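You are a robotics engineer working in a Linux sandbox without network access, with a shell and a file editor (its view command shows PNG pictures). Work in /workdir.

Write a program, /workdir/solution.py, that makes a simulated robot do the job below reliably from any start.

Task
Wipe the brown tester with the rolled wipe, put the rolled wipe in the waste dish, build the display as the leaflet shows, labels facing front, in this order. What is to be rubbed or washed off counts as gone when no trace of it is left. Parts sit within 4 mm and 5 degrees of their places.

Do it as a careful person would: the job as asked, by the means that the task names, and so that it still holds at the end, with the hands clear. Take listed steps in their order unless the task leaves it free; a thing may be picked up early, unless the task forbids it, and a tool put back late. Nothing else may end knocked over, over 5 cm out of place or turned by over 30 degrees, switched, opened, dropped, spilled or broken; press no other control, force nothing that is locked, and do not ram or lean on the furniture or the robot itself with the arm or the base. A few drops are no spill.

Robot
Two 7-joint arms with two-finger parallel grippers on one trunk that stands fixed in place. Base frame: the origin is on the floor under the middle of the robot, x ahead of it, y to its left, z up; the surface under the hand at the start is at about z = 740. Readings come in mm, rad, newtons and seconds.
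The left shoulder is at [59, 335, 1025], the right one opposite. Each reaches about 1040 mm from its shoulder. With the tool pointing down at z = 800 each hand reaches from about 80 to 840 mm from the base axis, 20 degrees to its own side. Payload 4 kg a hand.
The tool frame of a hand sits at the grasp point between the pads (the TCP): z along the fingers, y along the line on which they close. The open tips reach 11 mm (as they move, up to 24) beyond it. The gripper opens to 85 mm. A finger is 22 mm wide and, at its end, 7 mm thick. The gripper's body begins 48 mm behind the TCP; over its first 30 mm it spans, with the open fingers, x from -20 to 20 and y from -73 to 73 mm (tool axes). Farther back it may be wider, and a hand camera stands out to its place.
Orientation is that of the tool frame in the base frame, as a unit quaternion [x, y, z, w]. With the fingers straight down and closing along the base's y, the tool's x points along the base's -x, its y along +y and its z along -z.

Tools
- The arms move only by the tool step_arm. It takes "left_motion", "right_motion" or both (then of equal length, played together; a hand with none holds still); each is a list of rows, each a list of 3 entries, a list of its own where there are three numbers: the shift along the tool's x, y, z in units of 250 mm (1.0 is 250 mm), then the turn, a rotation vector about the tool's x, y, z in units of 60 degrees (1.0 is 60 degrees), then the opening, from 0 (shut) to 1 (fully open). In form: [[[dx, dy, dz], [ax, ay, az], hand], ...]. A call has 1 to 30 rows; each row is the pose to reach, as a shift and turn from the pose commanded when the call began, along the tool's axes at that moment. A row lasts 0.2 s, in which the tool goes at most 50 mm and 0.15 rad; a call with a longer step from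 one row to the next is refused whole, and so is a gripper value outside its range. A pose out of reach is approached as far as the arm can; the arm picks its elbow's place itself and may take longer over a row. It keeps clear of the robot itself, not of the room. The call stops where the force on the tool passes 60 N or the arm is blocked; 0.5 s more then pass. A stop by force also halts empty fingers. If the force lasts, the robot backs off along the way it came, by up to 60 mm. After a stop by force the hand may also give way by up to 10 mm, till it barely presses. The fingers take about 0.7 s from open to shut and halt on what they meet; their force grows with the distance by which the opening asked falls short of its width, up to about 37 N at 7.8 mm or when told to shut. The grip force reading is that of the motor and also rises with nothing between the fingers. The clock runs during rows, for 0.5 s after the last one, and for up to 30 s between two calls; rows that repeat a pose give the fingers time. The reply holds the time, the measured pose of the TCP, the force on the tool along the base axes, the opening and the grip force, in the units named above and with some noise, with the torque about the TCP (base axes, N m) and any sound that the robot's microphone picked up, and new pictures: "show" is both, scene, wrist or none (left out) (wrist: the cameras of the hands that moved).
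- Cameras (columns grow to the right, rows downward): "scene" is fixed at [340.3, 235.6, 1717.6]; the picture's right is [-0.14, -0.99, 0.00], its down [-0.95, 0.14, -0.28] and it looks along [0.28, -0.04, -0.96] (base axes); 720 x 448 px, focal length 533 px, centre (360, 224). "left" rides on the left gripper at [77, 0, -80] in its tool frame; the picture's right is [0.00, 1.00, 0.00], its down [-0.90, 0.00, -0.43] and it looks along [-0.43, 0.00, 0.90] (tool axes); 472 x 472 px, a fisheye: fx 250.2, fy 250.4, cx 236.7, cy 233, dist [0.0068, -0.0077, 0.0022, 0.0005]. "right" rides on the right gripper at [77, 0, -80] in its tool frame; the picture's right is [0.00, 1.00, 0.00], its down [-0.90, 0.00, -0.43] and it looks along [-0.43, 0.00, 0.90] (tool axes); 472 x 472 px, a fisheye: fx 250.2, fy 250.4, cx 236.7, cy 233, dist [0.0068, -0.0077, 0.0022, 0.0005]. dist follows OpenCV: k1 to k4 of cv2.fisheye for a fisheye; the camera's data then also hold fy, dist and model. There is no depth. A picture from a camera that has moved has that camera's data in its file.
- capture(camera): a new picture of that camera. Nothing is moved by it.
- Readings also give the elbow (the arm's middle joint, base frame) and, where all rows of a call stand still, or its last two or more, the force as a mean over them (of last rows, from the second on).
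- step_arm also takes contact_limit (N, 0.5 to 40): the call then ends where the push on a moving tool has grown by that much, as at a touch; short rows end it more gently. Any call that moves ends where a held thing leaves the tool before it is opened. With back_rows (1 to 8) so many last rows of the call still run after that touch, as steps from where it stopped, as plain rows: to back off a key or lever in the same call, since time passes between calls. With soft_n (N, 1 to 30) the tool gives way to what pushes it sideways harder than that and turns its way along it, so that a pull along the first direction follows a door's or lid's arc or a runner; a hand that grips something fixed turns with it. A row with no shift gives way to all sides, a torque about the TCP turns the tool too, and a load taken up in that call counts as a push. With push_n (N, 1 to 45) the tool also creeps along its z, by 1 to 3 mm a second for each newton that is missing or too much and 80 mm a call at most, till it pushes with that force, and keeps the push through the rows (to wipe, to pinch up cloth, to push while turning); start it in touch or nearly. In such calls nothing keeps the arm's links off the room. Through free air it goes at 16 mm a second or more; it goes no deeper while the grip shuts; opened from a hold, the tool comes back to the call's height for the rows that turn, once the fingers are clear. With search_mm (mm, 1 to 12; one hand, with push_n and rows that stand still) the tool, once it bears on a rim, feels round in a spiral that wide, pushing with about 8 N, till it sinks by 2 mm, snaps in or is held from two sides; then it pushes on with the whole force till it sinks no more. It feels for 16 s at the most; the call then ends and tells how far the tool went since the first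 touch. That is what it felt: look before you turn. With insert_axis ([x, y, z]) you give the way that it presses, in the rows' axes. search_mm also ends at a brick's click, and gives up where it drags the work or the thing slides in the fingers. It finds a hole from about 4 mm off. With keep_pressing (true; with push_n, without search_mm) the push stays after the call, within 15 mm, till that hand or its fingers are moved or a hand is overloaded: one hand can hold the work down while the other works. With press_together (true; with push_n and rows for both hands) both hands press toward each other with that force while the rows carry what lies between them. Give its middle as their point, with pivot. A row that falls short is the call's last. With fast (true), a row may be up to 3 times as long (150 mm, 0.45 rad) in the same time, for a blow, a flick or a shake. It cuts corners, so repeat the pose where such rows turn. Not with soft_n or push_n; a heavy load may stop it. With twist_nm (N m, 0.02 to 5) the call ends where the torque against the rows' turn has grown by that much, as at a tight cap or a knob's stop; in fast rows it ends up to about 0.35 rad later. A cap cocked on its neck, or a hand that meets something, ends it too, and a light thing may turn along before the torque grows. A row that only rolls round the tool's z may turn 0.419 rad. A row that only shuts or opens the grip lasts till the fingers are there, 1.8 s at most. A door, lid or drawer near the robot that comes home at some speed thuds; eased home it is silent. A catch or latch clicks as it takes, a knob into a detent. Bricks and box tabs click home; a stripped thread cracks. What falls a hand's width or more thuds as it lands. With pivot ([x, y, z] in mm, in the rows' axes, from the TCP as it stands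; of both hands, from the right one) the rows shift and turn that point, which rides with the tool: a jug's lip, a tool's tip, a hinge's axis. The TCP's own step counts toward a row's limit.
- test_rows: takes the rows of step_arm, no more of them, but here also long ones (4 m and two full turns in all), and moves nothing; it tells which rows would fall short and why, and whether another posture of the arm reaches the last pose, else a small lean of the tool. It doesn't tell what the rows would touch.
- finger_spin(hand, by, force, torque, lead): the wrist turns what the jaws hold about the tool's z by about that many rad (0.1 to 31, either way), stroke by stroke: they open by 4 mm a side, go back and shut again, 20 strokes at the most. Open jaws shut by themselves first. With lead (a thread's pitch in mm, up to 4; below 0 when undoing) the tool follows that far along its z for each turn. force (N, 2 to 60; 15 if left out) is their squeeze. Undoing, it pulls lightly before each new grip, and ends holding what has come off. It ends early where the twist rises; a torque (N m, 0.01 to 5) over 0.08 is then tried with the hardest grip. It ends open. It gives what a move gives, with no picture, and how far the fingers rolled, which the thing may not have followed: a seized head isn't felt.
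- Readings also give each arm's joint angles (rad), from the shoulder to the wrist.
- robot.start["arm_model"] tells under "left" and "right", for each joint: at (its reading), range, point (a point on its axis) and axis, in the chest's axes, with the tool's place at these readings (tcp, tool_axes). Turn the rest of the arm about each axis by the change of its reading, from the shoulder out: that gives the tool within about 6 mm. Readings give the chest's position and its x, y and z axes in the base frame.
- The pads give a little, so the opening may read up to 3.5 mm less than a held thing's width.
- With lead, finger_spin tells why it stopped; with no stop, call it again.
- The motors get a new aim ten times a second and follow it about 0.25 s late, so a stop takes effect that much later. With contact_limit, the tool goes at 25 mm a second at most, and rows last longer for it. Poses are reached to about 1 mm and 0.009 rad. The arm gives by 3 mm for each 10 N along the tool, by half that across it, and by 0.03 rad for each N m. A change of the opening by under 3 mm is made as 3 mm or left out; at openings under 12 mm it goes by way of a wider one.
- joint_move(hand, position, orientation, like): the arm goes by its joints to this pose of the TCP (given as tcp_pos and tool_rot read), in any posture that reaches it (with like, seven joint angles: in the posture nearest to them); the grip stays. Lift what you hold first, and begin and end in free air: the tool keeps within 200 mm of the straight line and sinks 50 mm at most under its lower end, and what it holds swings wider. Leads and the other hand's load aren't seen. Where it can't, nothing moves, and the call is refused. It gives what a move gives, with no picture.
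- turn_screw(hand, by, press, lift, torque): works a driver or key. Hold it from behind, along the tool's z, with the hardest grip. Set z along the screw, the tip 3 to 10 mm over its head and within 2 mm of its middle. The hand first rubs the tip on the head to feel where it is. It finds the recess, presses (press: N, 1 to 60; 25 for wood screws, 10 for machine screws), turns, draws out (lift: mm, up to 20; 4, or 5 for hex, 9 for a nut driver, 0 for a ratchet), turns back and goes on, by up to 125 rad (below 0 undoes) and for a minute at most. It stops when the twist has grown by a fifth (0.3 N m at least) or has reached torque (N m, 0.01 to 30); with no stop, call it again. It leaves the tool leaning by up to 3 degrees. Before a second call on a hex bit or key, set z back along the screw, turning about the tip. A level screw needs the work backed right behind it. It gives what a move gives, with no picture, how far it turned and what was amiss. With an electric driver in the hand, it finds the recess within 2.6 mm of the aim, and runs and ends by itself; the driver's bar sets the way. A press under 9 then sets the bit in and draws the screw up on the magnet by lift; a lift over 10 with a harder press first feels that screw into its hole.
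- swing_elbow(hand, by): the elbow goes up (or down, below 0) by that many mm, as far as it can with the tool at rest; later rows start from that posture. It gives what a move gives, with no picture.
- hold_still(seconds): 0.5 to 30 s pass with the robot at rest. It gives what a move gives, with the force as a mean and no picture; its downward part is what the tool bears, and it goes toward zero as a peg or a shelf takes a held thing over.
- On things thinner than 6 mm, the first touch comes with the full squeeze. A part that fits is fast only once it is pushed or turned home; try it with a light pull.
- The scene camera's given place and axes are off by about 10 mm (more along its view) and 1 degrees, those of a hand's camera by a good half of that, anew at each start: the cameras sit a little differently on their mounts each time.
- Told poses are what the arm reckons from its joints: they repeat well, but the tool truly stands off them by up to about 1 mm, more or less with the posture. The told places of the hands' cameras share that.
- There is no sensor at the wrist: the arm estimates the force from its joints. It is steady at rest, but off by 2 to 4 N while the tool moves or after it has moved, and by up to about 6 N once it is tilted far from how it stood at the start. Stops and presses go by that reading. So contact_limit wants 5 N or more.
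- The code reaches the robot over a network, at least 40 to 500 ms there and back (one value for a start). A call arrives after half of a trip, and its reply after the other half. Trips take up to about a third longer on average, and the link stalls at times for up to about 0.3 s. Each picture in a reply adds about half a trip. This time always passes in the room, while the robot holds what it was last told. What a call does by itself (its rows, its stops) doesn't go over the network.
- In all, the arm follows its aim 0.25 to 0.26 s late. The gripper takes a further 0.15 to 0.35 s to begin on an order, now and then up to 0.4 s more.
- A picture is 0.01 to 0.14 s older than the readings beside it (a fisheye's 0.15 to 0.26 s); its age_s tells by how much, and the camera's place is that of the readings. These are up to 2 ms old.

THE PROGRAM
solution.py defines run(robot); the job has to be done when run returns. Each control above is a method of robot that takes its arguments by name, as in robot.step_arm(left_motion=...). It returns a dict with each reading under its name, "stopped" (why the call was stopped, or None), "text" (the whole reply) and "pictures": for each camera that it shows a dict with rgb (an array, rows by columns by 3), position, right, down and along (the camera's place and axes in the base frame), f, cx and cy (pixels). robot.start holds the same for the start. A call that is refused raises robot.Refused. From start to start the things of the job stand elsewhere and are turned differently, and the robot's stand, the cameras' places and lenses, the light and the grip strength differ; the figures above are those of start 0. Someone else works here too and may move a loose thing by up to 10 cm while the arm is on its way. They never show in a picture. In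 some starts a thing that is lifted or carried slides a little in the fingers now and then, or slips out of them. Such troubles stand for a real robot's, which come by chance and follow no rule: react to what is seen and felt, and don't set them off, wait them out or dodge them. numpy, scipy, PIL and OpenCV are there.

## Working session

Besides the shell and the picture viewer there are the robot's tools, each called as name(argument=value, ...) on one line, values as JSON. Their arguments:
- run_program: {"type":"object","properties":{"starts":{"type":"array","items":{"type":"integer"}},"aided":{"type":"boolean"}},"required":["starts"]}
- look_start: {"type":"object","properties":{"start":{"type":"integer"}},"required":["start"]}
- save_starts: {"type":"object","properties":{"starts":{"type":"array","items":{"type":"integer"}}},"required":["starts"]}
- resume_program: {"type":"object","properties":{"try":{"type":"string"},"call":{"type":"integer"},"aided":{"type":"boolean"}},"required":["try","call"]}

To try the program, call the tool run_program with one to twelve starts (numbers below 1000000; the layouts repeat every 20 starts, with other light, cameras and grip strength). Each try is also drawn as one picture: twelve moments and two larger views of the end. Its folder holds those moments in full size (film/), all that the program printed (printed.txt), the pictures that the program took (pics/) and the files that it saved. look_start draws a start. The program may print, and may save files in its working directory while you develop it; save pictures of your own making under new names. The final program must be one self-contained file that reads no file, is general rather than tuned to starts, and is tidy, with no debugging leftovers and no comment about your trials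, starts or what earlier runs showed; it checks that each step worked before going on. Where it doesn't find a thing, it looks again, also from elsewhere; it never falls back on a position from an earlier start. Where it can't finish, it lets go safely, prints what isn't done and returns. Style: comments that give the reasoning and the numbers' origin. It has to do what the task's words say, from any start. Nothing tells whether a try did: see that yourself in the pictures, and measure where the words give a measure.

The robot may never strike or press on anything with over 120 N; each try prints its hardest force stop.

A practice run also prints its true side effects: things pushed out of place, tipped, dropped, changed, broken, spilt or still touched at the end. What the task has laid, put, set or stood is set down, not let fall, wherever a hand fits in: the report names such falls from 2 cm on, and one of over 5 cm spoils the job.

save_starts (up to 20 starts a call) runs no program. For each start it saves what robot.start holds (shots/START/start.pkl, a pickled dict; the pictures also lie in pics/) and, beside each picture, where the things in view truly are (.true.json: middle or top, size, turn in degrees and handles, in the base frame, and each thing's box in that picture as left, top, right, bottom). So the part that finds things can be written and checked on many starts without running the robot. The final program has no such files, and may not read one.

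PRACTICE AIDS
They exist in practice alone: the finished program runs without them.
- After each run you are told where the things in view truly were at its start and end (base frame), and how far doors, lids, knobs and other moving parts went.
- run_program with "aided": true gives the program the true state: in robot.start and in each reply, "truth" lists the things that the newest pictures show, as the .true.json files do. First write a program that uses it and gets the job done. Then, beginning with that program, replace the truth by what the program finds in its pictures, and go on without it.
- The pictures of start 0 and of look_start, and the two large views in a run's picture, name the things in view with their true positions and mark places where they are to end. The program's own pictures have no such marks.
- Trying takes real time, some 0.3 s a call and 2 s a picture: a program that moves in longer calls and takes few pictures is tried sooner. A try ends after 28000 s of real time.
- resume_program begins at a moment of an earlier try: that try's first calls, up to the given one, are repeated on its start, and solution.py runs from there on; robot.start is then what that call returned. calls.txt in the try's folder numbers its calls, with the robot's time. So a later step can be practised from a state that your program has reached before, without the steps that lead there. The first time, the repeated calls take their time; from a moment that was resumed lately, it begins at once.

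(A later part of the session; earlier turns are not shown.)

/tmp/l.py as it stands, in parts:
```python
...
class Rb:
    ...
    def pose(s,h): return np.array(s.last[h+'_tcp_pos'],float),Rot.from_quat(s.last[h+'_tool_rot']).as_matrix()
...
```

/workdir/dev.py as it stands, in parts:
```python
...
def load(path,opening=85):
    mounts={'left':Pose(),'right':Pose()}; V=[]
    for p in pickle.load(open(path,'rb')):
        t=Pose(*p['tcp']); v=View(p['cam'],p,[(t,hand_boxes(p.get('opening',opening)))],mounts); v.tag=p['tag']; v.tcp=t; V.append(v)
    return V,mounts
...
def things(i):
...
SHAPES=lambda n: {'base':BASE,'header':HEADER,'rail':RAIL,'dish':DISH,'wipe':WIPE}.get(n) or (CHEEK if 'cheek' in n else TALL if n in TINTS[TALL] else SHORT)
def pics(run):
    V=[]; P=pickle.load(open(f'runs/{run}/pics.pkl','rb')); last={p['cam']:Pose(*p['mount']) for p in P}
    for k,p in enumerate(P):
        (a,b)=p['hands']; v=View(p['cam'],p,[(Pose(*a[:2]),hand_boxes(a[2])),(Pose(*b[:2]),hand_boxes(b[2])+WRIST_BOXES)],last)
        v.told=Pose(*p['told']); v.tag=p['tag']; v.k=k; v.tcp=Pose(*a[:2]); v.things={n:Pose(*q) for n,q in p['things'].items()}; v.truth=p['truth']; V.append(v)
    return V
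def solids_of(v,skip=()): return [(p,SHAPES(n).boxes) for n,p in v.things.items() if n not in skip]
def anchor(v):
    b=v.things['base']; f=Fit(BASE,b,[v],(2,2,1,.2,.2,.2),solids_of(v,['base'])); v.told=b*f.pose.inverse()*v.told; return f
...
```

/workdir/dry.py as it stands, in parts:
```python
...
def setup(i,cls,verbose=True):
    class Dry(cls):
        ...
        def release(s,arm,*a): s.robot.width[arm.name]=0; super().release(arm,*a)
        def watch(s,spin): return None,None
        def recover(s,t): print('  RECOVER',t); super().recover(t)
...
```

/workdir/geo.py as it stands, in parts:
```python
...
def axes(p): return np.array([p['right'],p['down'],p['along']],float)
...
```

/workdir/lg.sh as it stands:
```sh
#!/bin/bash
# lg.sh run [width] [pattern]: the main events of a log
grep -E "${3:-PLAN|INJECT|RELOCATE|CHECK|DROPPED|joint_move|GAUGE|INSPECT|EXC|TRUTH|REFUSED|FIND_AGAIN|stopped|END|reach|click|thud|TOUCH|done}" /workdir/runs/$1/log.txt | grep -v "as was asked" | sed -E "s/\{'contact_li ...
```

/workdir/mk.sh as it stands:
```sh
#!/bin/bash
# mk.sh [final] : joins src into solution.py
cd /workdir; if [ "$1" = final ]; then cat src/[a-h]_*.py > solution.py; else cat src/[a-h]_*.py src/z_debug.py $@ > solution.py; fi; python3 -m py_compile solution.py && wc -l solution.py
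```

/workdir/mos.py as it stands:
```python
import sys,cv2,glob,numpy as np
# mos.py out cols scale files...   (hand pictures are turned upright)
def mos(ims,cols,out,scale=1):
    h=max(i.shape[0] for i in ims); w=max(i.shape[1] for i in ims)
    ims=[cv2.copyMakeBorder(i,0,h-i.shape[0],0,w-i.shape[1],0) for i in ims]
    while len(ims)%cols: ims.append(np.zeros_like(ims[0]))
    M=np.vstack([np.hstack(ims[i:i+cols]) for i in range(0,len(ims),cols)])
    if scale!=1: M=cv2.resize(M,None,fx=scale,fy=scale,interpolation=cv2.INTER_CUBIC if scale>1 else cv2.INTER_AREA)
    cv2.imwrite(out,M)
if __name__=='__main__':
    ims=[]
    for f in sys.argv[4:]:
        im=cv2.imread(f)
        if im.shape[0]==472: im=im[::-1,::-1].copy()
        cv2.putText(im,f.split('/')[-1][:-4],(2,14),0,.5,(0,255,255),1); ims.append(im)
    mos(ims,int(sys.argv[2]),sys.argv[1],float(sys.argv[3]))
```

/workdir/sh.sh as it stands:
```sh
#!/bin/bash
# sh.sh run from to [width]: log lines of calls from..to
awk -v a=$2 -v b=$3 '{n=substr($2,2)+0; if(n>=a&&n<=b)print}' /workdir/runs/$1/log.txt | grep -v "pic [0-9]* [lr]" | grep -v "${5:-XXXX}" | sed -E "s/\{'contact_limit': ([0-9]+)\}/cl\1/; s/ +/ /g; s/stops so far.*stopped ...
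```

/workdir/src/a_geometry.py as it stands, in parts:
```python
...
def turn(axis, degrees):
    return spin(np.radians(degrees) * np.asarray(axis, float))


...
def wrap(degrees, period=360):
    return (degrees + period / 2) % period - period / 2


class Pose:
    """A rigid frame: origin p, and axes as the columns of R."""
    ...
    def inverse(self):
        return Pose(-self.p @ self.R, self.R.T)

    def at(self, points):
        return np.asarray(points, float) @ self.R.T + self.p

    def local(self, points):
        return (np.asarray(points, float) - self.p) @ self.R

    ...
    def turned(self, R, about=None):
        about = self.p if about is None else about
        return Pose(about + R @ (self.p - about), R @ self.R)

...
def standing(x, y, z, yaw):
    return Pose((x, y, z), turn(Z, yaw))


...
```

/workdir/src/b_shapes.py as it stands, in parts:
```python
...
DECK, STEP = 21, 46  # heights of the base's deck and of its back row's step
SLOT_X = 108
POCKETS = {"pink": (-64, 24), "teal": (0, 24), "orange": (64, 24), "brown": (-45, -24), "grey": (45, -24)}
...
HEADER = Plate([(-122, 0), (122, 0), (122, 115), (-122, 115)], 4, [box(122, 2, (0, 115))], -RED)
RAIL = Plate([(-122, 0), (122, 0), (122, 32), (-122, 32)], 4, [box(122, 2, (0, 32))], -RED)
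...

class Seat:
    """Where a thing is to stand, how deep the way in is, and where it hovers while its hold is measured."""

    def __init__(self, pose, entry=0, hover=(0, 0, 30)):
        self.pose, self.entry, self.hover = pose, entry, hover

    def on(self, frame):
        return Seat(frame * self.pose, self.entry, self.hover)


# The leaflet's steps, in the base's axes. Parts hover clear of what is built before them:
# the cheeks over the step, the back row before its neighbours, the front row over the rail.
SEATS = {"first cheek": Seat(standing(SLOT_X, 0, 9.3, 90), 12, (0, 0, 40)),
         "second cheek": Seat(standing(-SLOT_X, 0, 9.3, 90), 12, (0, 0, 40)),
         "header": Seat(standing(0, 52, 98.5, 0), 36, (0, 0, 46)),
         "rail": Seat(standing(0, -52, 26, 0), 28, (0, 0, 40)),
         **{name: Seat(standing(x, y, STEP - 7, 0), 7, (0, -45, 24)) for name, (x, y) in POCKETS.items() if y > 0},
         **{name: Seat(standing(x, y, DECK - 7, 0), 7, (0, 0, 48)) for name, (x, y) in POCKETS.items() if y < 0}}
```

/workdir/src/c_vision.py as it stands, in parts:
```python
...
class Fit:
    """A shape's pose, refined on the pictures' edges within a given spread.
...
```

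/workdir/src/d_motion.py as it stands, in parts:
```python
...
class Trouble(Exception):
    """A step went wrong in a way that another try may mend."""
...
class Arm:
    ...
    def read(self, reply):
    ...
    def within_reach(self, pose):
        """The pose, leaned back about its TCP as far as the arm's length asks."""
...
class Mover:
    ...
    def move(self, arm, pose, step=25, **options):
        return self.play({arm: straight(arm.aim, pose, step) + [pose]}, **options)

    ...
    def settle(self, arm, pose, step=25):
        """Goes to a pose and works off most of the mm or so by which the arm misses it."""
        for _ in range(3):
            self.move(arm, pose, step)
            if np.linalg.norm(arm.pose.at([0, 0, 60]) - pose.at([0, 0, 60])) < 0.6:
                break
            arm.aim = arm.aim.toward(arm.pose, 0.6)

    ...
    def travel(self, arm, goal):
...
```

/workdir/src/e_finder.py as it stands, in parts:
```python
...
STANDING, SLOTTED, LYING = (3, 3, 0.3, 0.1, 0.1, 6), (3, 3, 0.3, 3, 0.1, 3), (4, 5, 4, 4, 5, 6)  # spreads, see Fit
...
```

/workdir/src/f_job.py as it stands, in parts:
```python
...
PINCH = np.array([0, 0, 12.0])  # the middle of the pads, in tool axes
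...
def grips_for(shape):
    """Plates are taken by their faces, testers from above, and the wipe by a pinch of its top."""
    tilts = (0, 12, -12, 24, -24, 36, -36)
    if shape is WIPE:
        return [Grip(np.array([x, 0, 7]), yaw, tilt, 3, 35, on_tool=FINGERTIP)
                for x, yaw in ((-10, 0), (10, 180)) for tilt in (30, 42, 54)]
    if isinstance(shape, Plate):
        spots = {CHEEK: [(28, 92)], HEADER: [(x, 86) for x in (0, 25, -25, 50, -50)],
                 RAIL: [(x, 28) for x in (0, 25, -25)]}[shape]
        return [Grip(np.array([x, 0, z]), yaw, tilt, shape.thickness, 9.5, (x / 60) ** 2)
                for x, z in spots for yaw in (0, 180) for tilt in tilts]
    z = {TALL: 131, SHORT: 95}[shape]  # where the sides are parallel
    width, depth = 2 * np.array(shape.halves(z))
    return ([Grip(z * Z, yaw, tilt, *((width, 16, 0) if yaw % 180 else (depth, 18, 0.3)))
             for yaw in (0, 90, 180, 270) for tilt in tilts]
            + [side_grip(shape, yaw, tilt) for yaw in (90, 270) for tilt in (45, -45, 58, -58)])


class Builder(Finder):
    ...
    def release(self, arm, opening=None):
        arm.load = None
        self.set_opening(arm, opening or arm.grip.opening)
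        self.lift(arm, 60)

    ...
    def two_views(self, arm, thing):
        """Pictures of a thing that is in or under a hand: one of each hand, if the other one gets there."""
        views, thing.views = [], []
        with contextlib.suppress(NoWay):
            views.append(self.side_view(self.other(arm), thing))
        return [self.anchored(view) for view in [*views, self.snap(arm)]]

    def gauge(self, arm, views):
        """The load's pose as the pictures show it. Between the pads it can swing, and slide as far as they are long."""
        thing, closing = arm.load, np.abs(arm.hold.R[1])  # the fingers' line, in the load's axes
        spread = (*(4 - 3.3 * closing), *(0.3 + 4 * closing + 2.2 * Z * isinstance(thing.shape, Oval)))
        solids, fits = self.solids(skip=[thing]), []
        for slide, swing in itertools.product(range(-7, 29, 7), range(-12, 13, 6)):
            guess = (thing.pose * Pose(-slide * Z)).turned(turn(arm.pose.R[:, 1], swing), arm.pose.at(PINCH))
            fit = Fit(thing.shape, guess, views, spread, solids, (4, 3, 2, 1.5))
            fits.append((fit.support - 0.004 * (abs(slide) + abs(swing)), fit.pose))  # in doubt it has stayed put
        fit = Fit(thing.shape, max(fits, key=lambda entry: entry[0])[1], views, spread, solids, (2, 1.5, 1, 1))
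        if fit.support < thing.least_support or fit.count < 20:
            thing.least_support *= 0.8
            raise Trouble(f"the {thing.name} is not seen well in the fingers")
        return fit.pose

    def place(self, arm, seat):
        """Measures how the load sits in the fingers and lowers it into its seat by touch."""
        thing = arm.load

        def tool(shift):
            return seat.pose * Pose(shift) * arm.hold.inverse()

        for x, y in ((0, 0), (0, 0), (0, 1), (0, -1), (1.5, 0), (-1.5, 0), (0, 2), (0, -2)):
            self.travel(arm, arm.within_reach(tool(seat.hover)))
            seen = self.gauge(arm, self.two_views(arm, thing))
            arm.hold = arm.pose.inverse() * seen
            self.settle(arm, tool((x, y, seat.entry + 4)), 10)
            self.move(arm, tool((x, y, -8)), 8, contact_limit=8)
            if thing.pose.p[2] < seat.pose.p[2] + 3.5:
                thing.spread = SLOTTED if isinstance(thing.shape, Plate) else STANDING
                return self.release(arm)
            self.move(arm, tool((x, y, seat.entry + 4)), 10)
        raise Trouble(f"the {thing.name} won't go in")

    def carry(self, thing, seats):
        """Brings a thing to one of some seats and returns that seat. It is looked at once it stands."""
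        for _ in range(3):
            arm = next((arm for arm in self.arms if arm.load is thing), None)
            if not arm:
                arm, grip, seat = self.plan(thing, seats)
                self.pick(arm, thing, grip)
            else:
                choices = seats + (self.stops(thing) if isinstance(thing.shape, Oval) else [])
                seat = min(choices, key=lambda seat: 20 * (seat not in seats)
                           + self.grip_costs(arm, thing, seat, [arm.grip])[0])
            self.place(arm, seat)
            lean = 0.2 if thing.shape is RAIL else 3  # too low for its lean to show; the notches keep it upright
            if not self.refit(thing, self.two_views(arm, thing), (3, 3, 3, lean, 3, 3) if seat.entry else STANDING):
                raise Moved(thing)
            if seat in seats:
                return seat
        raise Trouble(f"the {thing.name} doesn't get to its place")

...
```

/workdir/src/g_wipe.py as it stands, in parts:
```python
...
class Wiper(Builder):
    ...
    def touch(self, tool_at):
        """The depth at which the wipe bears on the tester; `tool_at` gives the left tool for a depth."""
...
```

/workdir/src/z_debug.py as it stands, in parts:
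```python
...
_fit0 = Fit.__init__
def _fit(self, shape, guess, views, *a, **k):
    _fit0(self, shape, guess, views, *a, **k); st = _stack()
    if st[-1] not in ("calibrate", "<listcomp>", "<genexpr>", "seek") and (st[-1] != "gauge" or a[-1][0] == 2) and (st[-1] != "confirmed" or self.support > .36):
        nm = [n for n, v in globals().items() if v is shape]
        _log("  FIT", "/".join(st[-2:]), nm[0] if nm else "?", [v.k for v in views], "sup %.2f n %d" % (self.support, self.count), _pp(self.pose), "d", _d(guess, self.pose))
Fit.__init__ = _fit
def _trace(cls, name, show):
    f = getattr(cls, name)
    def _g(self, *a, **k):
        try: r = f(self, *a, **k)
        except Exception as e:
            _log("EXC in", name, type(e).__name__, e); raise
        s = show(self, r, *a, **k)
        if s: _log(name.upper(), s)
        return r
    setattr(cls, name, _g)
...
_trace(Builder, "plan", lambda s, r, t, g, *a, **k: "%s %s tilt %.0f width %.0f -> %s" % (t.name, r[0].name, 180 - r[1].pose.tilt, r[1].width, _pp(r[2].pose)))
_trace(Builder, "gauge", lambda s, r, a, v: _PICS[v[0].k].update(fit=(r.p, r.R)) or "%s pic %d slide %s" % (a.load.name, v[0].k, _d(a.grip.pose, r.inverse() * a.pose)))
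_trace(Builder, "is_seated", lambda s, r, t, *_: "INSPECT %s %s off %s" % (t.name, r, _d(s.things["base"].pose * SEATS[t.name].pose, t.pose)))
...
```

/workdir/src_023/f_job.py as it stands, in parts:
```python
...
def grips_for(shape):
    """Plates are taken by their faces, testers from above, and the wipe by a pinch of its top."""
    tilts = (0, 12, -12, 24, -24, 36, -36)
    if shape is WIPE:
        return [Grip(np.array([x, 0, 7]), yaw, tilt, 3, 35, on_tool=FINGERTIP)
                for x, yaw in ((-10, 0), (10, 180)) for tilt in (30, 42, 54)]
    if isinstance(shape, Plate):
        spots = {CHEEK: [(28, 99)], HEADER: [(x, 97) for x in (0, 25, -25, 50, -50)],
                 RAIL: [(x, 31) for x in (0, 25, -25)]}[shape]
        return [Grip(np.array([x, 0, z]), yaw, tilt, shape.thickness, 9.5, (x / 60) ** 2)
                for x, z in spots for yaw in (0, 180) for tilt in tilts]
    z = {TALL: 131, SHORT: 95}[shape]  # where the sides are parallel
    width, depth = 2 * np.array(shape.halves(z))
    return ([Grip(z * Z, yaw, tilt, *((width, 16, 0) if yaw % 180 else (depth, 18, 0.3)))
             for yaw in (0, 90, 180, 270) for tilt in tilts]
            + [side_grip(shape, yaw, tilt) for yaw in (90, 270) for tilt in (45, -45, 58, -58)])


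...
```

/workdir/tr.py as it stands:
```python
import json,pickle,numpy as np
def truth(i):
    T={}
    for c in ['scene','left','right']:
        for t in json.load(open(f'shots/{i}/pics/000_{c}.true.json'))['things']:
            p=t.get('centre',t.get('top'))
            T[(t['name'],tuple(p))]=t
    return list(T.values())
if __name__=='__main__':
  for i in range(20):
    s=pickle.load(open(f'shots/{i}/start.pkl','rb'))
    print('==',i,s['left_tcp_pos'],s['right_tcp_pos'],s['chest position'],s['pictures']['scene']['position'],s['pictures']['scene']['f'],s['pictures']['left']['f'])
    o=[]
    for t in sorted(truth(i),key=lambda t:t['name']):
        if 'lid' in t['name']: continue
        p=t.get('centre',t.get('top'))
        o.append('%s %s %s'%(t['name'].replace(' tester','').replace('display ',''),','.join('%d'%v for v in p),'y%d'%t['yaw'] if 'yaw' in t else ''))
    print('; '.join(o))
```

```bash
cd /workdir && ./sh.sh 024_start64 99 132 210 "FIT.*anchored"; ./lg.sh 024_start64 150 "GAUGE|EXC" | sed -n 7,16p
```

```text
#99 FIT place/gauge HEADER [32, 33] sup 0.75 n 250 (678.4 21.7 884.0 y-90.6 t0.4) d [-0.2 0.7 -0.3 0.2 -0.1 -0.3]
#99 GAUGE header pic 32 slide [0.7 0.9 0.4 -0.3 0.1 -0.7]
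#100 settle/move L2 [676.8 47.4 975.6] o3.9 F[1.1 0.8 0.1] q[0.1 1.1 -1.3 0.6 1. 1.7 0.9] 
#100 TRUTH header card [677.0, 21.0, 941.0] -90.0 -> [676.0, 20.0, 935.0] -90.0 tilt 1
#101 place/move cl8 L7 [676.2 46.7 956.3] o3.9 F[-0.2 0.9 1.4] q[0.1 1.2 -1.3 0.6 1. 1.6 0.8] TOUCH4
#101 TRUTH header card [676.0, 20.0, 935.0] -90.0 -> [676.0, 21.0, 914.0] -90.0 tilt 5
#102 place/move L3 [677.2 48.4 976.1] o3.9 F[0.7 1. 0.3] q[0.1 1.1 -1.3 0.6 0.9 1.7 0.9] 
#102 TRUTH header card [676.0, 21.0, 914.0] -90.0 -> [677.0, 22.0, 934.0] -90.0 tilt 5
#103 place/travel L4 [678. 47.6 981.9] o3.9 F[0. 0.4 -0.1] q[0.1 1.1 -1.3 0.5 0.9 1.7 0.9] 
#103 TRUTH header card [677.0, 22.0, 934.0] -90.0 -> [677.0, 22.0, 940.0] -90.0 tilt 5
#104 travel/move R2 [526.3 18.5 1064.8] o85.1 F[-1.6 2.5 0.4] q[0.1 0.6 -1.2 2.1 2.1 1.2 1.7] 
#106 FIT place/gauge HEADER [34, 35] sup 0.74 n 252 (678.6 27.1 883.0 y-90.2 t4.5) d [-0.1 0.2 -0.1 0. -0. -0.1]
#106 GAUGE header pic 34 slide [-0.9 1. 0.5 -0.3 4.7 -0.6]
#107 settle/move L2 [677.3 49.7 975. ] o3.9 F[2.1 0.3 0.7] q[0. 1.1 -1.3 0.7 0.9 1.6 0.9] 
#107 TRUTH header card [677.0, 21.0, 940.0] -90.0 -> [677.0, 20.0, 936.0] -90.0 tilt 1
#108 place/move cl8 L8 [677.3 48.4 940.7] o3.9 F[1.8 -0.4 0.3] q[-0. 1.2 -1.3 0.8 0.9 1.5 0.8] TOUCH8
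#108 TRUTH header card [677.0, 20.0, 936.0] -90.0 -> [677.0, 19.0, 900.0] -90.0 tilt 2
#109 place/move L5 [677. 48.8 975.2] o3.9 F[2. -0.2 -0.7] q[0. 1.1 -1.3 0.7 0.9 1.6 0.9] 
#109 TRUTH header card [677.0, 19.0, 900.0] -90.0 -> [677.0, 20.0, 935.0] -90.0 tilt 2
#110 place/travel L4 [677.4 48.9 981. ] o3.9 F[2.1 -0.3 -2. ] q[0. 1.1 -1.3 0.6 0.9 1.6 0.9] 
#110 TRUTH header card [677.0, 20.0, 935.0] -90.0 -> [677.0, 20.0, 941.0] -90.0 tilt 2
#111 travel/move R2 [526.2 18.7 1064.8] o85.1 F[-1.1 2.1 1. ] q[0.1 0.6 -1.2 2.1 2.1 1.2 1.7] 
#113 FIT place/gauge HEADER [36, 37] sup 0.77 n 247 (678.3 23.1 883.4 y-90.2 t2.0) d [-0.1 0.2 -0. 0.1 -0. -0. ]
#113 GAUGE header pic 36 slide [-1.9 0.7 0.8 -0.4 6.9 -0.6]
#114 settle/move L2 [678.8 49.2 974.7] o3.9 F[2. 0.7 -1.4] q[0. 1.2 -1.4 0.7 0.9 1.6 0.9] 
#114 TRUTH header card [677.0, 20.0, 941.0] -90.0 -> [678.0, 19.0, 935.0] -90.0 tilt 1
#115 settle/move L2 [678. 50.2 974.4] o3.9 F[1.9 0.9 -1.6] q[-0. 1.2 -1.4 0.7 0.9 1.6 0.9] 
#116 settle/move L2 [678.1 50.4 975.1] o3.9 F[1.4 1.1 -1.9] q[-0. 1.1 -1.4 0.7 0.9 1.6 0.9] 
#117 place/move cl8 L8 [678.1 48.5 940.3] o3.9 F[2.6 -1.3 0.7] q[-0. 1.2 -1.3 0.8 0.9 1.5 0.8] TOUCH7
#117 TRUTH header card [678.0, 20.0, 936.0] -90.0 -> [678.0, 19.0, 900.0] -89.0 tilt 2
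#118 place/move L5 [678.6 50.8 974.8] o3.9 F[3.7 0.2 -0.5] q[-0. 1.1 -1.3 0.7 0.8 1.6 0.9] 
#118 TRUTH header card [678.0, 19.0, 900.0] -89.0 -> [678.0, 21.0, 935.0] -89.0 tilt 2
#119 place/travel L4 [677.2 51. 981. ] o3.9 F[2.3 -0.4 -1.8] q[-0. 1.1 -1.3 0.7 0.8 1.6 0.9] 
#119 TRUTH header card [678.0, 21.0, 935.0] -89.0 -> [677.0, 21.0, 941.0] -89.0 tilt 2
#120 travel/move R2 [525.6 18.5 1065.7] o85.1 F[-1.1 2.7 0.6] q[0.1 0.6 -1.2 2.1 2.1 1.2 1.7] 
#122 FIT place/gauge HEADER [38, 39] sup 0.78 n 248 (676.8 23.1 884.1 y-89.7 t1.7) d [-0.1 0. -0. -0.1 0.1 -0. ]
#122 GAUGE header pic 38 slide [-3.1 0.8 1. -0.1 8.8 -0.5]
#123 settle/move L2 [676.4 52. 974.9] o3.9 F[1.4 0.5 -1. ] q[-0.1 1.1 -1.3 0.7 0.8 1.5 0.9] 
#123 TRUTH header card [677.0, 21.0, 941.0] -89.0 -> [676.0, 21.0, 936.0] -89.0 tilt 1
#124 settle/move L2 [676.4 51.9 974.6] o3.9 F[1.4 0.5 -1. ] q[-0.1 1.1 -1.3 0.7 0.8 1.5 0.9] 
#125 settle/move L2 [675.7 51.3 974.6] o3.9 F[0.7 0.6 -0.1] q[-0. 1.1 -1.3 0.7 0.8 1.5 0.9] 
#126 place/move cl8 L8 [676.7 54.3 930.5] o3.9 F[1.5 0.1 1. ] q[-0.1 1.2 -1.4 0.8 0.9 1.4 0.8] TOUCH8
#126 TRUTH header card [675.0, 20.0, 936.0] -90.0 -> [676.0, 20.0, 898.0] -90.0 tilt 13
#127 release/set_opening L1 [676.7 54. 930.6] o14.0 F[1.8 -0.8 0.2] q[-0.1 1.2 -1.4 0.8 0.9 1.4 0.8] 
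#127 TRUTH header card [676.0, 20.0, 898.0] -90.0 -> [676.0, 19.0, 883.0] -90.0 tilt 21
#128 release/lift L4 [676.8 53.9 990.9] o14.0 F[3.3 -0.9 -0.6] q[-0. 1.1 -1.3 0.7 0.8 1.5 0.9] 
#129 look/travel R6 [524.7 22.5 1014.9] o85.1 F[0.1 3.2 0.3] q[0.2 0.7 -1.1 2.2 2.2 1.3 1.6] 
#131 FIT carry/refit HEADER [40, 41] sup 0.37 n 326 (675.1 22.8 836.2 y-90.1 t1.1) d [0.4 -2.2 1.6 -1. -0.1 0.3]
#131 IS_SEATED INSPECT header False off [-2.2 -2.8 -2.3 -1. -0.6 -0.1]
#131 PLAN header left tilt 12 width 4 -> (677.9 20.6 838.5 y-90.0 t0.0)
#132 park/travel R27 [488. -242.8 1014.1] o85.1 F[0.3 2.3 1.1] q[-1. 0.9 -1.9 2.1 1.3 1.1 0. ] 
#149 GAUGE header pic 44 slide [ 19. 0.1 -14.8 -0.4 -19.7 -0.2]
#150 EXC in install NoWay the left arm fell short of its aim
#155 GAUGE header pic 46 slide [ 19.8 0.3 -15.3 -0.1 -19.8 -0.2]
#160 EXC in install NoWay the left arm fell short of its aim
#165 GAUGE header pic 48 slide [ 18.6 0.4 -15.3 -0.1 -16.8 -0.1]
#170 EXC in install NoWay the left arm fell short of its aim
#175 GAUGE header pic 50 slide [ 20.4 0.1 -18.4 -0.1 -18.9 -0.1]
#180 EXC in install NoWay the left arm fell short of its aim
#185 GAUGE header pic 52 slide [ 19.3 0.1 -18.2 -0.2 -16.2 -0.1]
#194 EXC in install Moved the header is not where it was
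```

```bash
cd /workdir && for r in runs/02[0-4]_start*; do for n in header rail; do g=$(grep -E "GAUGE $n" $r/log.txt | sed -E 's/.*slide//; s/ +/ /g; s/\[ /[/' ); [ -n "$g" ] && echo -n "$n x$(echo "$g" | wc -l) $(echo "$g" | head -1)  "; done; echo ${r#runs/}; done | grep header | sed 's/_start/_/'
```

```text
header x1  [-0.3 -0. 1.1 -0.1 0. -0.1]  rail x2  [1.7 -0.4 0.5 -0. -0.3 -0.1]  021_27
header x1  [0.3 -0.2 0.7 -0.5 0. -0.1]  rail x11  [0. -0.6 0.1 -0.2 0. -0.1]  021_33
header x1  [-0.2 -0.7 0.4 -0.5 -0. -0.3]  rail x5  [0.5 -0.9 1.2 -0.3 -0.4 -0.1]  021_36
header x1  [0.8 -0.4 1.1 -0.3 -0. -0.4]  rail x1  [0.9 -0.5 -0.4 -0. 0.2 -0.2]  021_39
header x1  [-0.3 0.2 0.8 -0.1 0.4 -0.2]  rail x1  [0.1 0. 1.6 -0.2 -0.1 -0.1]  023_160
header x1  [0.1 -1.1 1. 0. 0. -0.3]  rail x1  [0.5 -1.1 0.6 0.1 -0.1 -0.2]  023_42
header x1  [0.9 -0.1 1.1 -0.4 -0.2 -0.3]  rail x1  [1.4 -0.1 -7. 0. -0.4 -0.1]  023_47
header x1  [0.4 -0.7 0.7 -0.2 0.4 -0.1]  rail x1  [-0.1 -0.4 0.1 -0.2 -0.1 -0.2]  023_48
header x1  [1.4 -0.8 -6. -0.5 -0.2 -0.2]  rail x1  [-0.3 -0.4 0.4 -0.2 -0.2 -0.1]  023_52
header x1  [-1. -1.4 -5.2 -0.6 0.1 -0.1]  rail x1  [0.1 -1.1 2.1 -0.3 0.2 -0.2]  023_55
header x1  [0.2 -1. 0. -0.9 0.3 -0.4]  rail x1  [0.5 -1.2 -2.3 0.1 -0.2 -0.1]  023_59
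header x1  [-0.4 0.5 0.9 -0.1 0.2 -0.2]  024_61
header x1  [0.5 0.1 0.9 -0.2 0.1 -0.2]  024_62
header x1  [0.4 0.3 1. -0.2 -0.1 -0.4]  024_63
header x9  [0.7 0.9 0.4 -0.3 0.1 -0.7]  024_64
header x1  [-0.1 0.6 0.9 -0.3 -0. -0.3]  024_65
header x1  [0.7 0.1 0.7 -0.5 -0.2 -0.2]  024_66
```

```bash
cd /workdir && cat > t49.py <<'E'
from dev import *
for run in sys.argv[1:]:
    V=pics(run)
    for v in V:
        if ('place/refit_from_two_sides' in v.tag or 'place/two_views' in v.tag) and 'side_view' in V[v.k-1].tag and 'side_view' not in v.tag:
            name=min(v.things,key=lambda n:np.linalg.norm(v.things[n].at(np.mean(SHAPES(n).boxes,(0,1)))-v.tcp.at((0,0,45))))
            if name!='header': continue
            v2=[V[v.k-1],v]; an=[anchor(w) for w in v2]; g=v.things[name]; t=[t for t in v.truth if 'header' in t['name']][0]; b=v.things['base']; so=solids_of(v,[name])
            sp=(4,.7,4,.3,4.3,.3); f=Fit(HEADER,g,v2,sp,so); free=Fit(HEADER,f.pose,v2,(4,4,4,2,4,2),so)
            one=[Fit(HEADER,f.pose,[w],(.5,4,.5,.05,.3,2),so) for w in v2]
            o=lambda p:'%5.1f %5.2f'%(b.local(p.at((0,0,57)))[1]-52,wrap(p.yaw-b.yaw))
            print(run[-6:],'cam','%+d'%np.sign(v.tcp.R[1,0]),'base %.1f %.2f'%(b.p[0]-625,b.yaw+90),'true',t['centre'][0]-677,'told',o(g),'| fit',o(f.pose),'| free',o(free.pose),'| side',o(one[0].pose),one[0].count,'| own',o(one[1].pose),one[1].count,'an %.2f %.2f'%(an[0].support,an[1].support)); break
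E
python3 t49.py 023_start{160,42,47,48,52,55,59} 024_start6{1,2,3,4,5,6}
```

```text
art160 cam -1 base 0.6 -0.09 true 0.0 told   0.1 -0.06 | fit   0.4 -0.22 | free   0.5 -0.24 | side   1.0  0.00 171 | own   0.3 -0.18 87 an 0.74 0.71
tart42 cam -1 base -1.0 -0.02 true -3.0 told  -1.6 -0.12 | fit  -2.8 -0.38 | free  -2.9 -0.35 | side  -1.5  0.02 170 | own  -3.2 -0.09 69 an 0.73 0.70
tart47 cam -1 base 0.0 -0.09 true 0.0 told   0.1 -0.04 | fit   0.3 -0.27 | free   0.5 -0.29 | side   0.7 -0.34 162 | own   0.2 -0.21 76 an 0.70 0.77
tart48 cam -1 base -0.1 -0.12 true -1.0 told  -0.9 -0.21 | fit  -1.4 -0.30 | free  -1.4 -0.30 | side  -0.6  0.08 165 | own  -1.5 -0.26 137 an 0.77 0.76
tart52 cam -1 base -0.5 -0.02 true -1.0 told  -0.3  0.03 | fit  -0.5 -0.05 | free  -0.4 -0.02 | side  -0.1 -0.08 172 | own  -0.6  0.02 70 an 0.69 0.66
tart55 cam -1 base -1.1 -0.01 true -1.0 told   0.3  0.01 | fit  -0.4 -0.04 | free  -0.1 -0.03 | side   0.3 -0.22 161 | own  -0.5  0.01 74 an 0.67 0.68
tart59 cam -1 base -0.8 0.08 true -1.0 told   0.1  0.05 | fit  -0.1 -0.16 | free   0.3 -0.05 | side   1.0 -0.06 165 | own  -0.3  0.00 71 an 0.64 0.75
tart61 cam -1 base 0.6 0.13 true 1.0 told   0.1 -0.13 | fit   0.6 -0.29 | free   0.7 -0.32 | side   1.8 -0.13 162 | own   0.4 -0.17 102 an 0.75 0.73
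tart62 cam -1 base 0.2 -0.05 true 0.0 told   0.3  0.08 | fit   0.4 -0.08 | free   0.5 -0.11 | side   1.7  0.23 165 | own   0.3 -0.01 92 an 0.70 0.69
tart63 cam -1 base -0.2 -0.07 true -1.0 told  -0.6 -0.24 | fit  -0.3 -0.56 | free  -0.1 -0.64 | side   0.3 -0.31 165 | own  -0.6 -0.38 99 an 0.70 0.71
tart64 cam -1 base 0.9 -0.00 true 0.0 told  -0.7 -0.01 | fit   0.1 -0.57 | free   0.3 -0.71 | side   1.4 -0.05 165 | own   0.0 -0.56 81 an 0.66 0.82
tart65 cam -1 base 0.6 0.01 true 0.0 told  -0.2 -0.09 | fit   0.5 -0.39 | free   0.7 -0.49 | side   1.3 -0.17 160 | own   0.2 -0.22 85 an 0.74 0.73
tart66 cam -1 base 0.2 -0.04 true 0.0 told  -0.3  0.13 | fit  -0.0  0.01 | free   0.2  0.03 | side   0.5  0.17 165 | own  -0.1  0.04 68 an 0.71 0.75
```

```bash
cd /workdir && cat > ed.py <<'E'
def sub(f,a,b):
    f='/workdir/src/'+f; s=open(f).read(); assert s.count(a)==1,(f,a,s.count(a)); open(f,'w').write(s.replace(a,b))
def cut(f,a,b,new):
    f='/workdir/src/'+f; s=open(f).read(); i=s.index(a); j=s.index(b,i) if b else len(s); open(f,'w').write(s[:i]+new+s[j:])
E
python3 - <<'E'
from ed import *
sub('f_job.py','RAIL: [(x, 28)','RAIL: [(x, 31)')
cut('b_shapes.py','class Seat:',None,'''class Seat:
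    """Where a thing is to stand.

    `rims` are the heights over that place at which it can catch on the way in,
    and `hover` is where it is held while its place in the fingers is measured.
    """

    def __init__(self, pose, rims=(0,), hover=(0, 0, 30)):
        self.pose, self.rims, self.hover = pose, rims, hover

    def on(self, frame):
        return Seat(frame * self.pose, self.rims, self.hover)


# The leaflet's steps, in the base's axes. Header and rail first enter the cheeks' notches, and then
# their own notches take the cheeks. Parts hover clear of what is built before them: the cheeks over
# the step, the back row before its neighbours, the front row over the rail.
SEATS = {"first cheek": Seat(standing(SLOT_X, 0, 9.3, 90), (12,), (0, 0, 40)),
         "second cheek": Seat(standing(-SLOT_X, 0, 9.3, 90), (12,), (0, 0, 40)),
         "header": Seat(standing(0, 52, 98.5, 0), (27, 10), (0, 0, 46)),
         "rail": Seat(standing(0, -52, 26, 0), (21, 8), (0, 0, 40)),
         **{name: Seat(standing(x, y, STEP - 7, 0), (7,), (0, -45, 24)) for name, (x, y) in POCKETS.items() if y > 0},
         **{name: Seat(standing(x, y, DECK - 7, 0), (7,), (0, 0, 48)) for name, (x, y) in POCKETS.items() if y < 0}}
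''')
cut('f_job.py','    def gauge(','    def carry(','''    def gauge(self, arm, views):
        """The load's pose as the pictures show it. Between the pads it can swing, and slide by their length."""
        thing, closing = arm.load, np.abs(arm.hold.R[1])  # the fingers' line, in the load's axes
        # A plate lies flat against the pads, so its yaw is the tool's; a tester can roll between them.
        turning = (0.3, 0.3, 2.5 if isinstance(thing.shape, Oval) else 0.04) + 4 * closing
        solids, fits = self.solids(skip=[thing]), []
        for slide, swing in itertools.product(range(-7, 29, 7), range(-12, 13, 6)):
            guess = (thing.pose * Pose(-slide * Z)).turned(turn(arm.pose.R[:, 1], swing), arm.pose.at(PINCH))
            fit = Fit(thing.shape, guess, views, (*(4 - 3.3 * closing), *turning), solids)
            fits.append((fit.support - 0.004 * (abs(slide) + abs(swing)), fit))  # in doubt it has stayed put
        _, fit = max(fits, key=lambda entry: entry[0])
        if fit.support < thing.least_support or fit.count < 20:
            thing.least_support *= 0.8
            raise Trouble(f"the {thing.name} is not seen well in the fingers")
        return fit.pose

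    def measure_hold(self, arm):
        arm.load.pose = self.gauge(arm, self.two_views(arm, arm.load))
        arm.hold = arm.pose.inverse() * arm.load.pose

    def place(self, arm, seat):
        """Measures how the load sits in the fingers and lowers it into its seat by touch."""
        thing = arm.load

        def tool(*shift):
            return seat.pose * Pose(shift) * arm.hold.inverse()

        for x, y in ((0, 0), (0, 0), (1, 0.5), (-1, -0.5), (-1, 0.5), (1, -0.5), (2, 0), (-2, 0), (0, 1.5), (0, -1.5)):
            self.travel(arm, arm.within_reach(tool(*seat.hover)))
            self.measure_hold(arm)
            for rim, below in zip(seat.rims, (*seat.rims[1:], -12)):
                self.settle(arm, tool(x, y, rim + 4), 10)
                if self.move(arm, tool(x, y, below + 4), 8, contact_limit=8):
                    break
            if thing.shape in (HEADER, RAIL):
                self.measure_hold(arm)  # caught at one end, it swings in the fingers without being felt
            if thing.pose.p[2] < seat.pose.p[2] + 3.5 and thing.pose.tilt < 4:
                thing.spread = SLOTTED if isinstance(thing.shape, Plate) else STANDING
                return self.release(arm)
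            self.move(arm, arm.aim + (seat.pose.p[2] + seat.rims[0] + 12 - thing.pose.p[2]) * Z, 10)
        raise Trouble(f"the {thing.name} won't go in")

''')
sub('f_job.py','(3, 3, 3, lean, 3, 3) if seat.entry else STANDING','(3, 3, 3, lean, 3, 3) if seat.rims[0] else STANDING')
sub('z_debug.py',''' and (st[-1] != "gauge" or a[-1][0] == 2) and''',''' and st[-1] != "gauge" and''')
sub('z_debug.py','''"%s pic %d slide %s" % (a.load.name, v[0].k,''','''"%s pic %d sup %.2f slide %s" % (a.load.name, v[0].k, _sup(s, a, v, r),''')
sub('z_debug.py','''def _trace(''','''def _sup(s, a, v, r):
    f = Fit.__new__(Fit); _fit0(f, a.load.shape, r, v, (.1,) * 6, s.solids(skip=[a.load]), (1,)); return f.support
def _trace(''')
E
grep -n "entry" src/*.py | grep -v "lambda entry"; sed -i 's/        def watch(s,spin): return None,None/        def watch(s,spin): return np.ones((100,21,3))\n        def gauge(s,arm,views): return arm.load.pose\n        def lid_is_clean(s): super().lid_is_clean.__func__; s.hover(CAP_GRIPS); return True\n        def side_is_clean(s,*a): return True\n        def dish_is_filled(s,b): s.look(s.left,s.things["dish"],s.things["dish"].pose.at(DISH.edges[0]),b,70,230); return True/' dry.py; sed -n 50,80p dry.py; cat dryw.py; time python3 dryw.py 1 4 5 9
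```

```text
        def side_is_clean(s,*a): return True
        def dish_is_filled(s,b): s.look(s.left,s.things["dish"],s.things["dish"].pose.at(DISH.edges[0]),b,70,230); return True
        def recover(s,t): print('  RECOVER',t); super().recover(t)
        def side_view(s,a,t):
            try: return super().side_view(a,t)
            except NoWay: s.log.append('(noview)'); raise
        def plan(s,thing,seats):
            a,g,d=super().plan(thing,seats); t=np.degrees(np.arccos(-g.pose.R[2,2]))
            s.log.append('%s:%s%d%s%s'%(thing.name[:3],a.name[0].upper(),round(t),'' if d in seats else '>stop','/%.1f'%(s.grip_costs(a,thing,Seat(thing.pose),[g])+s.grip_costs(a,thing,d,[g]))[0])); return a,g,d
        def place(s,a,seat):
            super().place(a,seat)
            if s.robot.high: s.log[-1]+='h%d'%s.robot.high; s.robot.high=0
    r=Fake(i); j=Dry(r); r.job=j; j.log=[]; T=things(i)
    H=T['header']; H=standing(*H.p,H.yaw)
    j.things['base']=Thing('base',BASE,standing(625,BYS[i],740,-90),STANDING)
    j.things['header']=Thing('header',HEADER,H*Pose((0,4.2,0),turn(X,3.4)),SLOTTED)
    for n,(sh,x,y) in BOARD.items(): j.things[n]=Thing(n,sh,H*Pose((x,y+3.5,0),turn(Z,CHEEK_YAW if sh is CHEEK else 0)),SLOTTED)
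    for n in POCKETS: j.things[n]=Thing(n,SHAPES(n),T[n],STANDING)
    j.things['wipe']=Thing('wipe',WIPE,T['wipe'],STANDING); j.homes=[T[n].p for n in POCKETS]
    j.room=[*ROOM, box((460, 900), 1000, (0, 900))]
    for a in j.arms:
        try: j.park(a)
        except NoWay as e: print('  start',e)
    j.sweep(j.right); j.sweep(j.left); j.room=ROOM
    return r,j
CHEEK_YAW=0
if __name__=='__main__':
  for i in map(int,sys.argv[1:]):
    t=time.time(); r,j=setup(i,Builder)
    try:
        for n in SEATS: j.install(n)
from dry import *
from t32 import why
for i in map(int,sys.argv[1:]):
    t=time.time(); r,j=setup(i,Wiper); ro=j.route
    def route(arm,goal):
        try: return ro(arm,goal)
        except NoWay:
            print('  noway',arm.name,[f.name for f in __import__('traceback').extract_stack()[-5:-1]],why(j,arm,[arm.aim,goal]),arm.strain([arm.aim,goal])); raise
    j.route=route; pk=j.pick
    def pick(arm,thing,g,*a):
        if thing.name=='wipe': j.log.append('%s%d/%.1f'%(thing.name[:2],180.5-g.pose.tilt,j.grip_costs(arm,thing,Seat(thing.pose),[g])[0]))
        pk(arm,thing,g,*a)
    j.pick=pick; pl=j.play; worst={}
    def play(paths,**k):
        st=[f.name for f in __import__('traceback').extract_stack()[-4:-1]]
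        for arm,rows in paths.items():
            g=clearance(rows,[(Pose(),hand_boxes(arm.gap if arm.load else arm.opening)+WRIST_BOXES)],[(Pose(),ROOM)]+j.solids(skip=[j.things['brown'],j.things['wipe'],j.things['dish']])).min()
            if g<8: worst[arm.name[0]+':'+st[1]]=int(g)
        return pl(paths,**k)
    j.play=play
    try:
        j.wipe_lid(); j.log.append('[y%d b%d c%.1f]'%(j.station.upright.p[1],j.station.upright.yaw+90.5,j.station_cost(j.station))); j.wipe_sides(); j.discard_wipe(); j.put_aside(); b=j.things['brown'].pose; j.log.append('z%d y%d'%(b.p[2],b.yaw))
    except Trouble as e: print('  TROUBLE',e)
    print(i,' '.join(j.log),'| t %d cloth %d cpu %d'%(r.st['time'],r.cloth,time.time()-t),worst)
1 bro:L0/0.0h53 wi30/0.4 [y110 b59 c2.5]h63 z747 y-90 | t 425 cloth 202 cpu 1 {}
4 bro:R0/0.0h53 wi42/0.7 [y100 b59 c2.7]h63 z747 y-89 | t 398 cloth 202 cpu 1 {}
5 bro:L0/0.0h53 wi42/0.7 [y120 b59 c2.3]h63 z747 y-90 | t 415 cloth 202 cpu 1 {}
9 bro:R0/0.0h53 wi42/0.7 [y120 b59 c2.3]h63 z747 y-89 | t 404 cloth 203 cpu 1 {}
real	0m6.790s
user	0m6.816s
sys	0m0.140s
```

```bash
cd /workdir && python3 dry.py $(seq 0 19) 2>&1 | grep -E "TROUBLE|RECOVER|!!|Error|noview|stop" | cut -c1-200; python3 dry.py 3 | cut -c1-250; ./mk.sh src/y_nowipe.txt src/y_drop.txt
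```

```text
  TROUBLE the header won't go in
  TROUBLE the header won't go in
  TROUBLE the header won't go in
  TROUBLE the header won't go in
  TROUBLE the header won't go in
  TROUBLE the header won't go in
  TROUBLE the header won't go in
  TROUBLE the header won't go in
  TROUBLE the header won't go in
  TROUBLE the header won't go in
  TROUBLE the header won't go in
  TROUBLE the header won't go in
  TROUBLE the header won't go in
  TROUBLE the header won't go in
  TROUBLE the header won't go in
  TROUBLE the header won't go in
  TROUBLE the header won't go in
  TROUBLE the header won't go in
  TROUBLE the header won't go in
  TROUBLE the header won't go in
  TROUBLE the header won't go in
3 fir:L12/2.3 sec:L0/0.2 hea:L12/0.3 | t 331 calls 178 pics 66 cpu 3 
1818 solution.py
```

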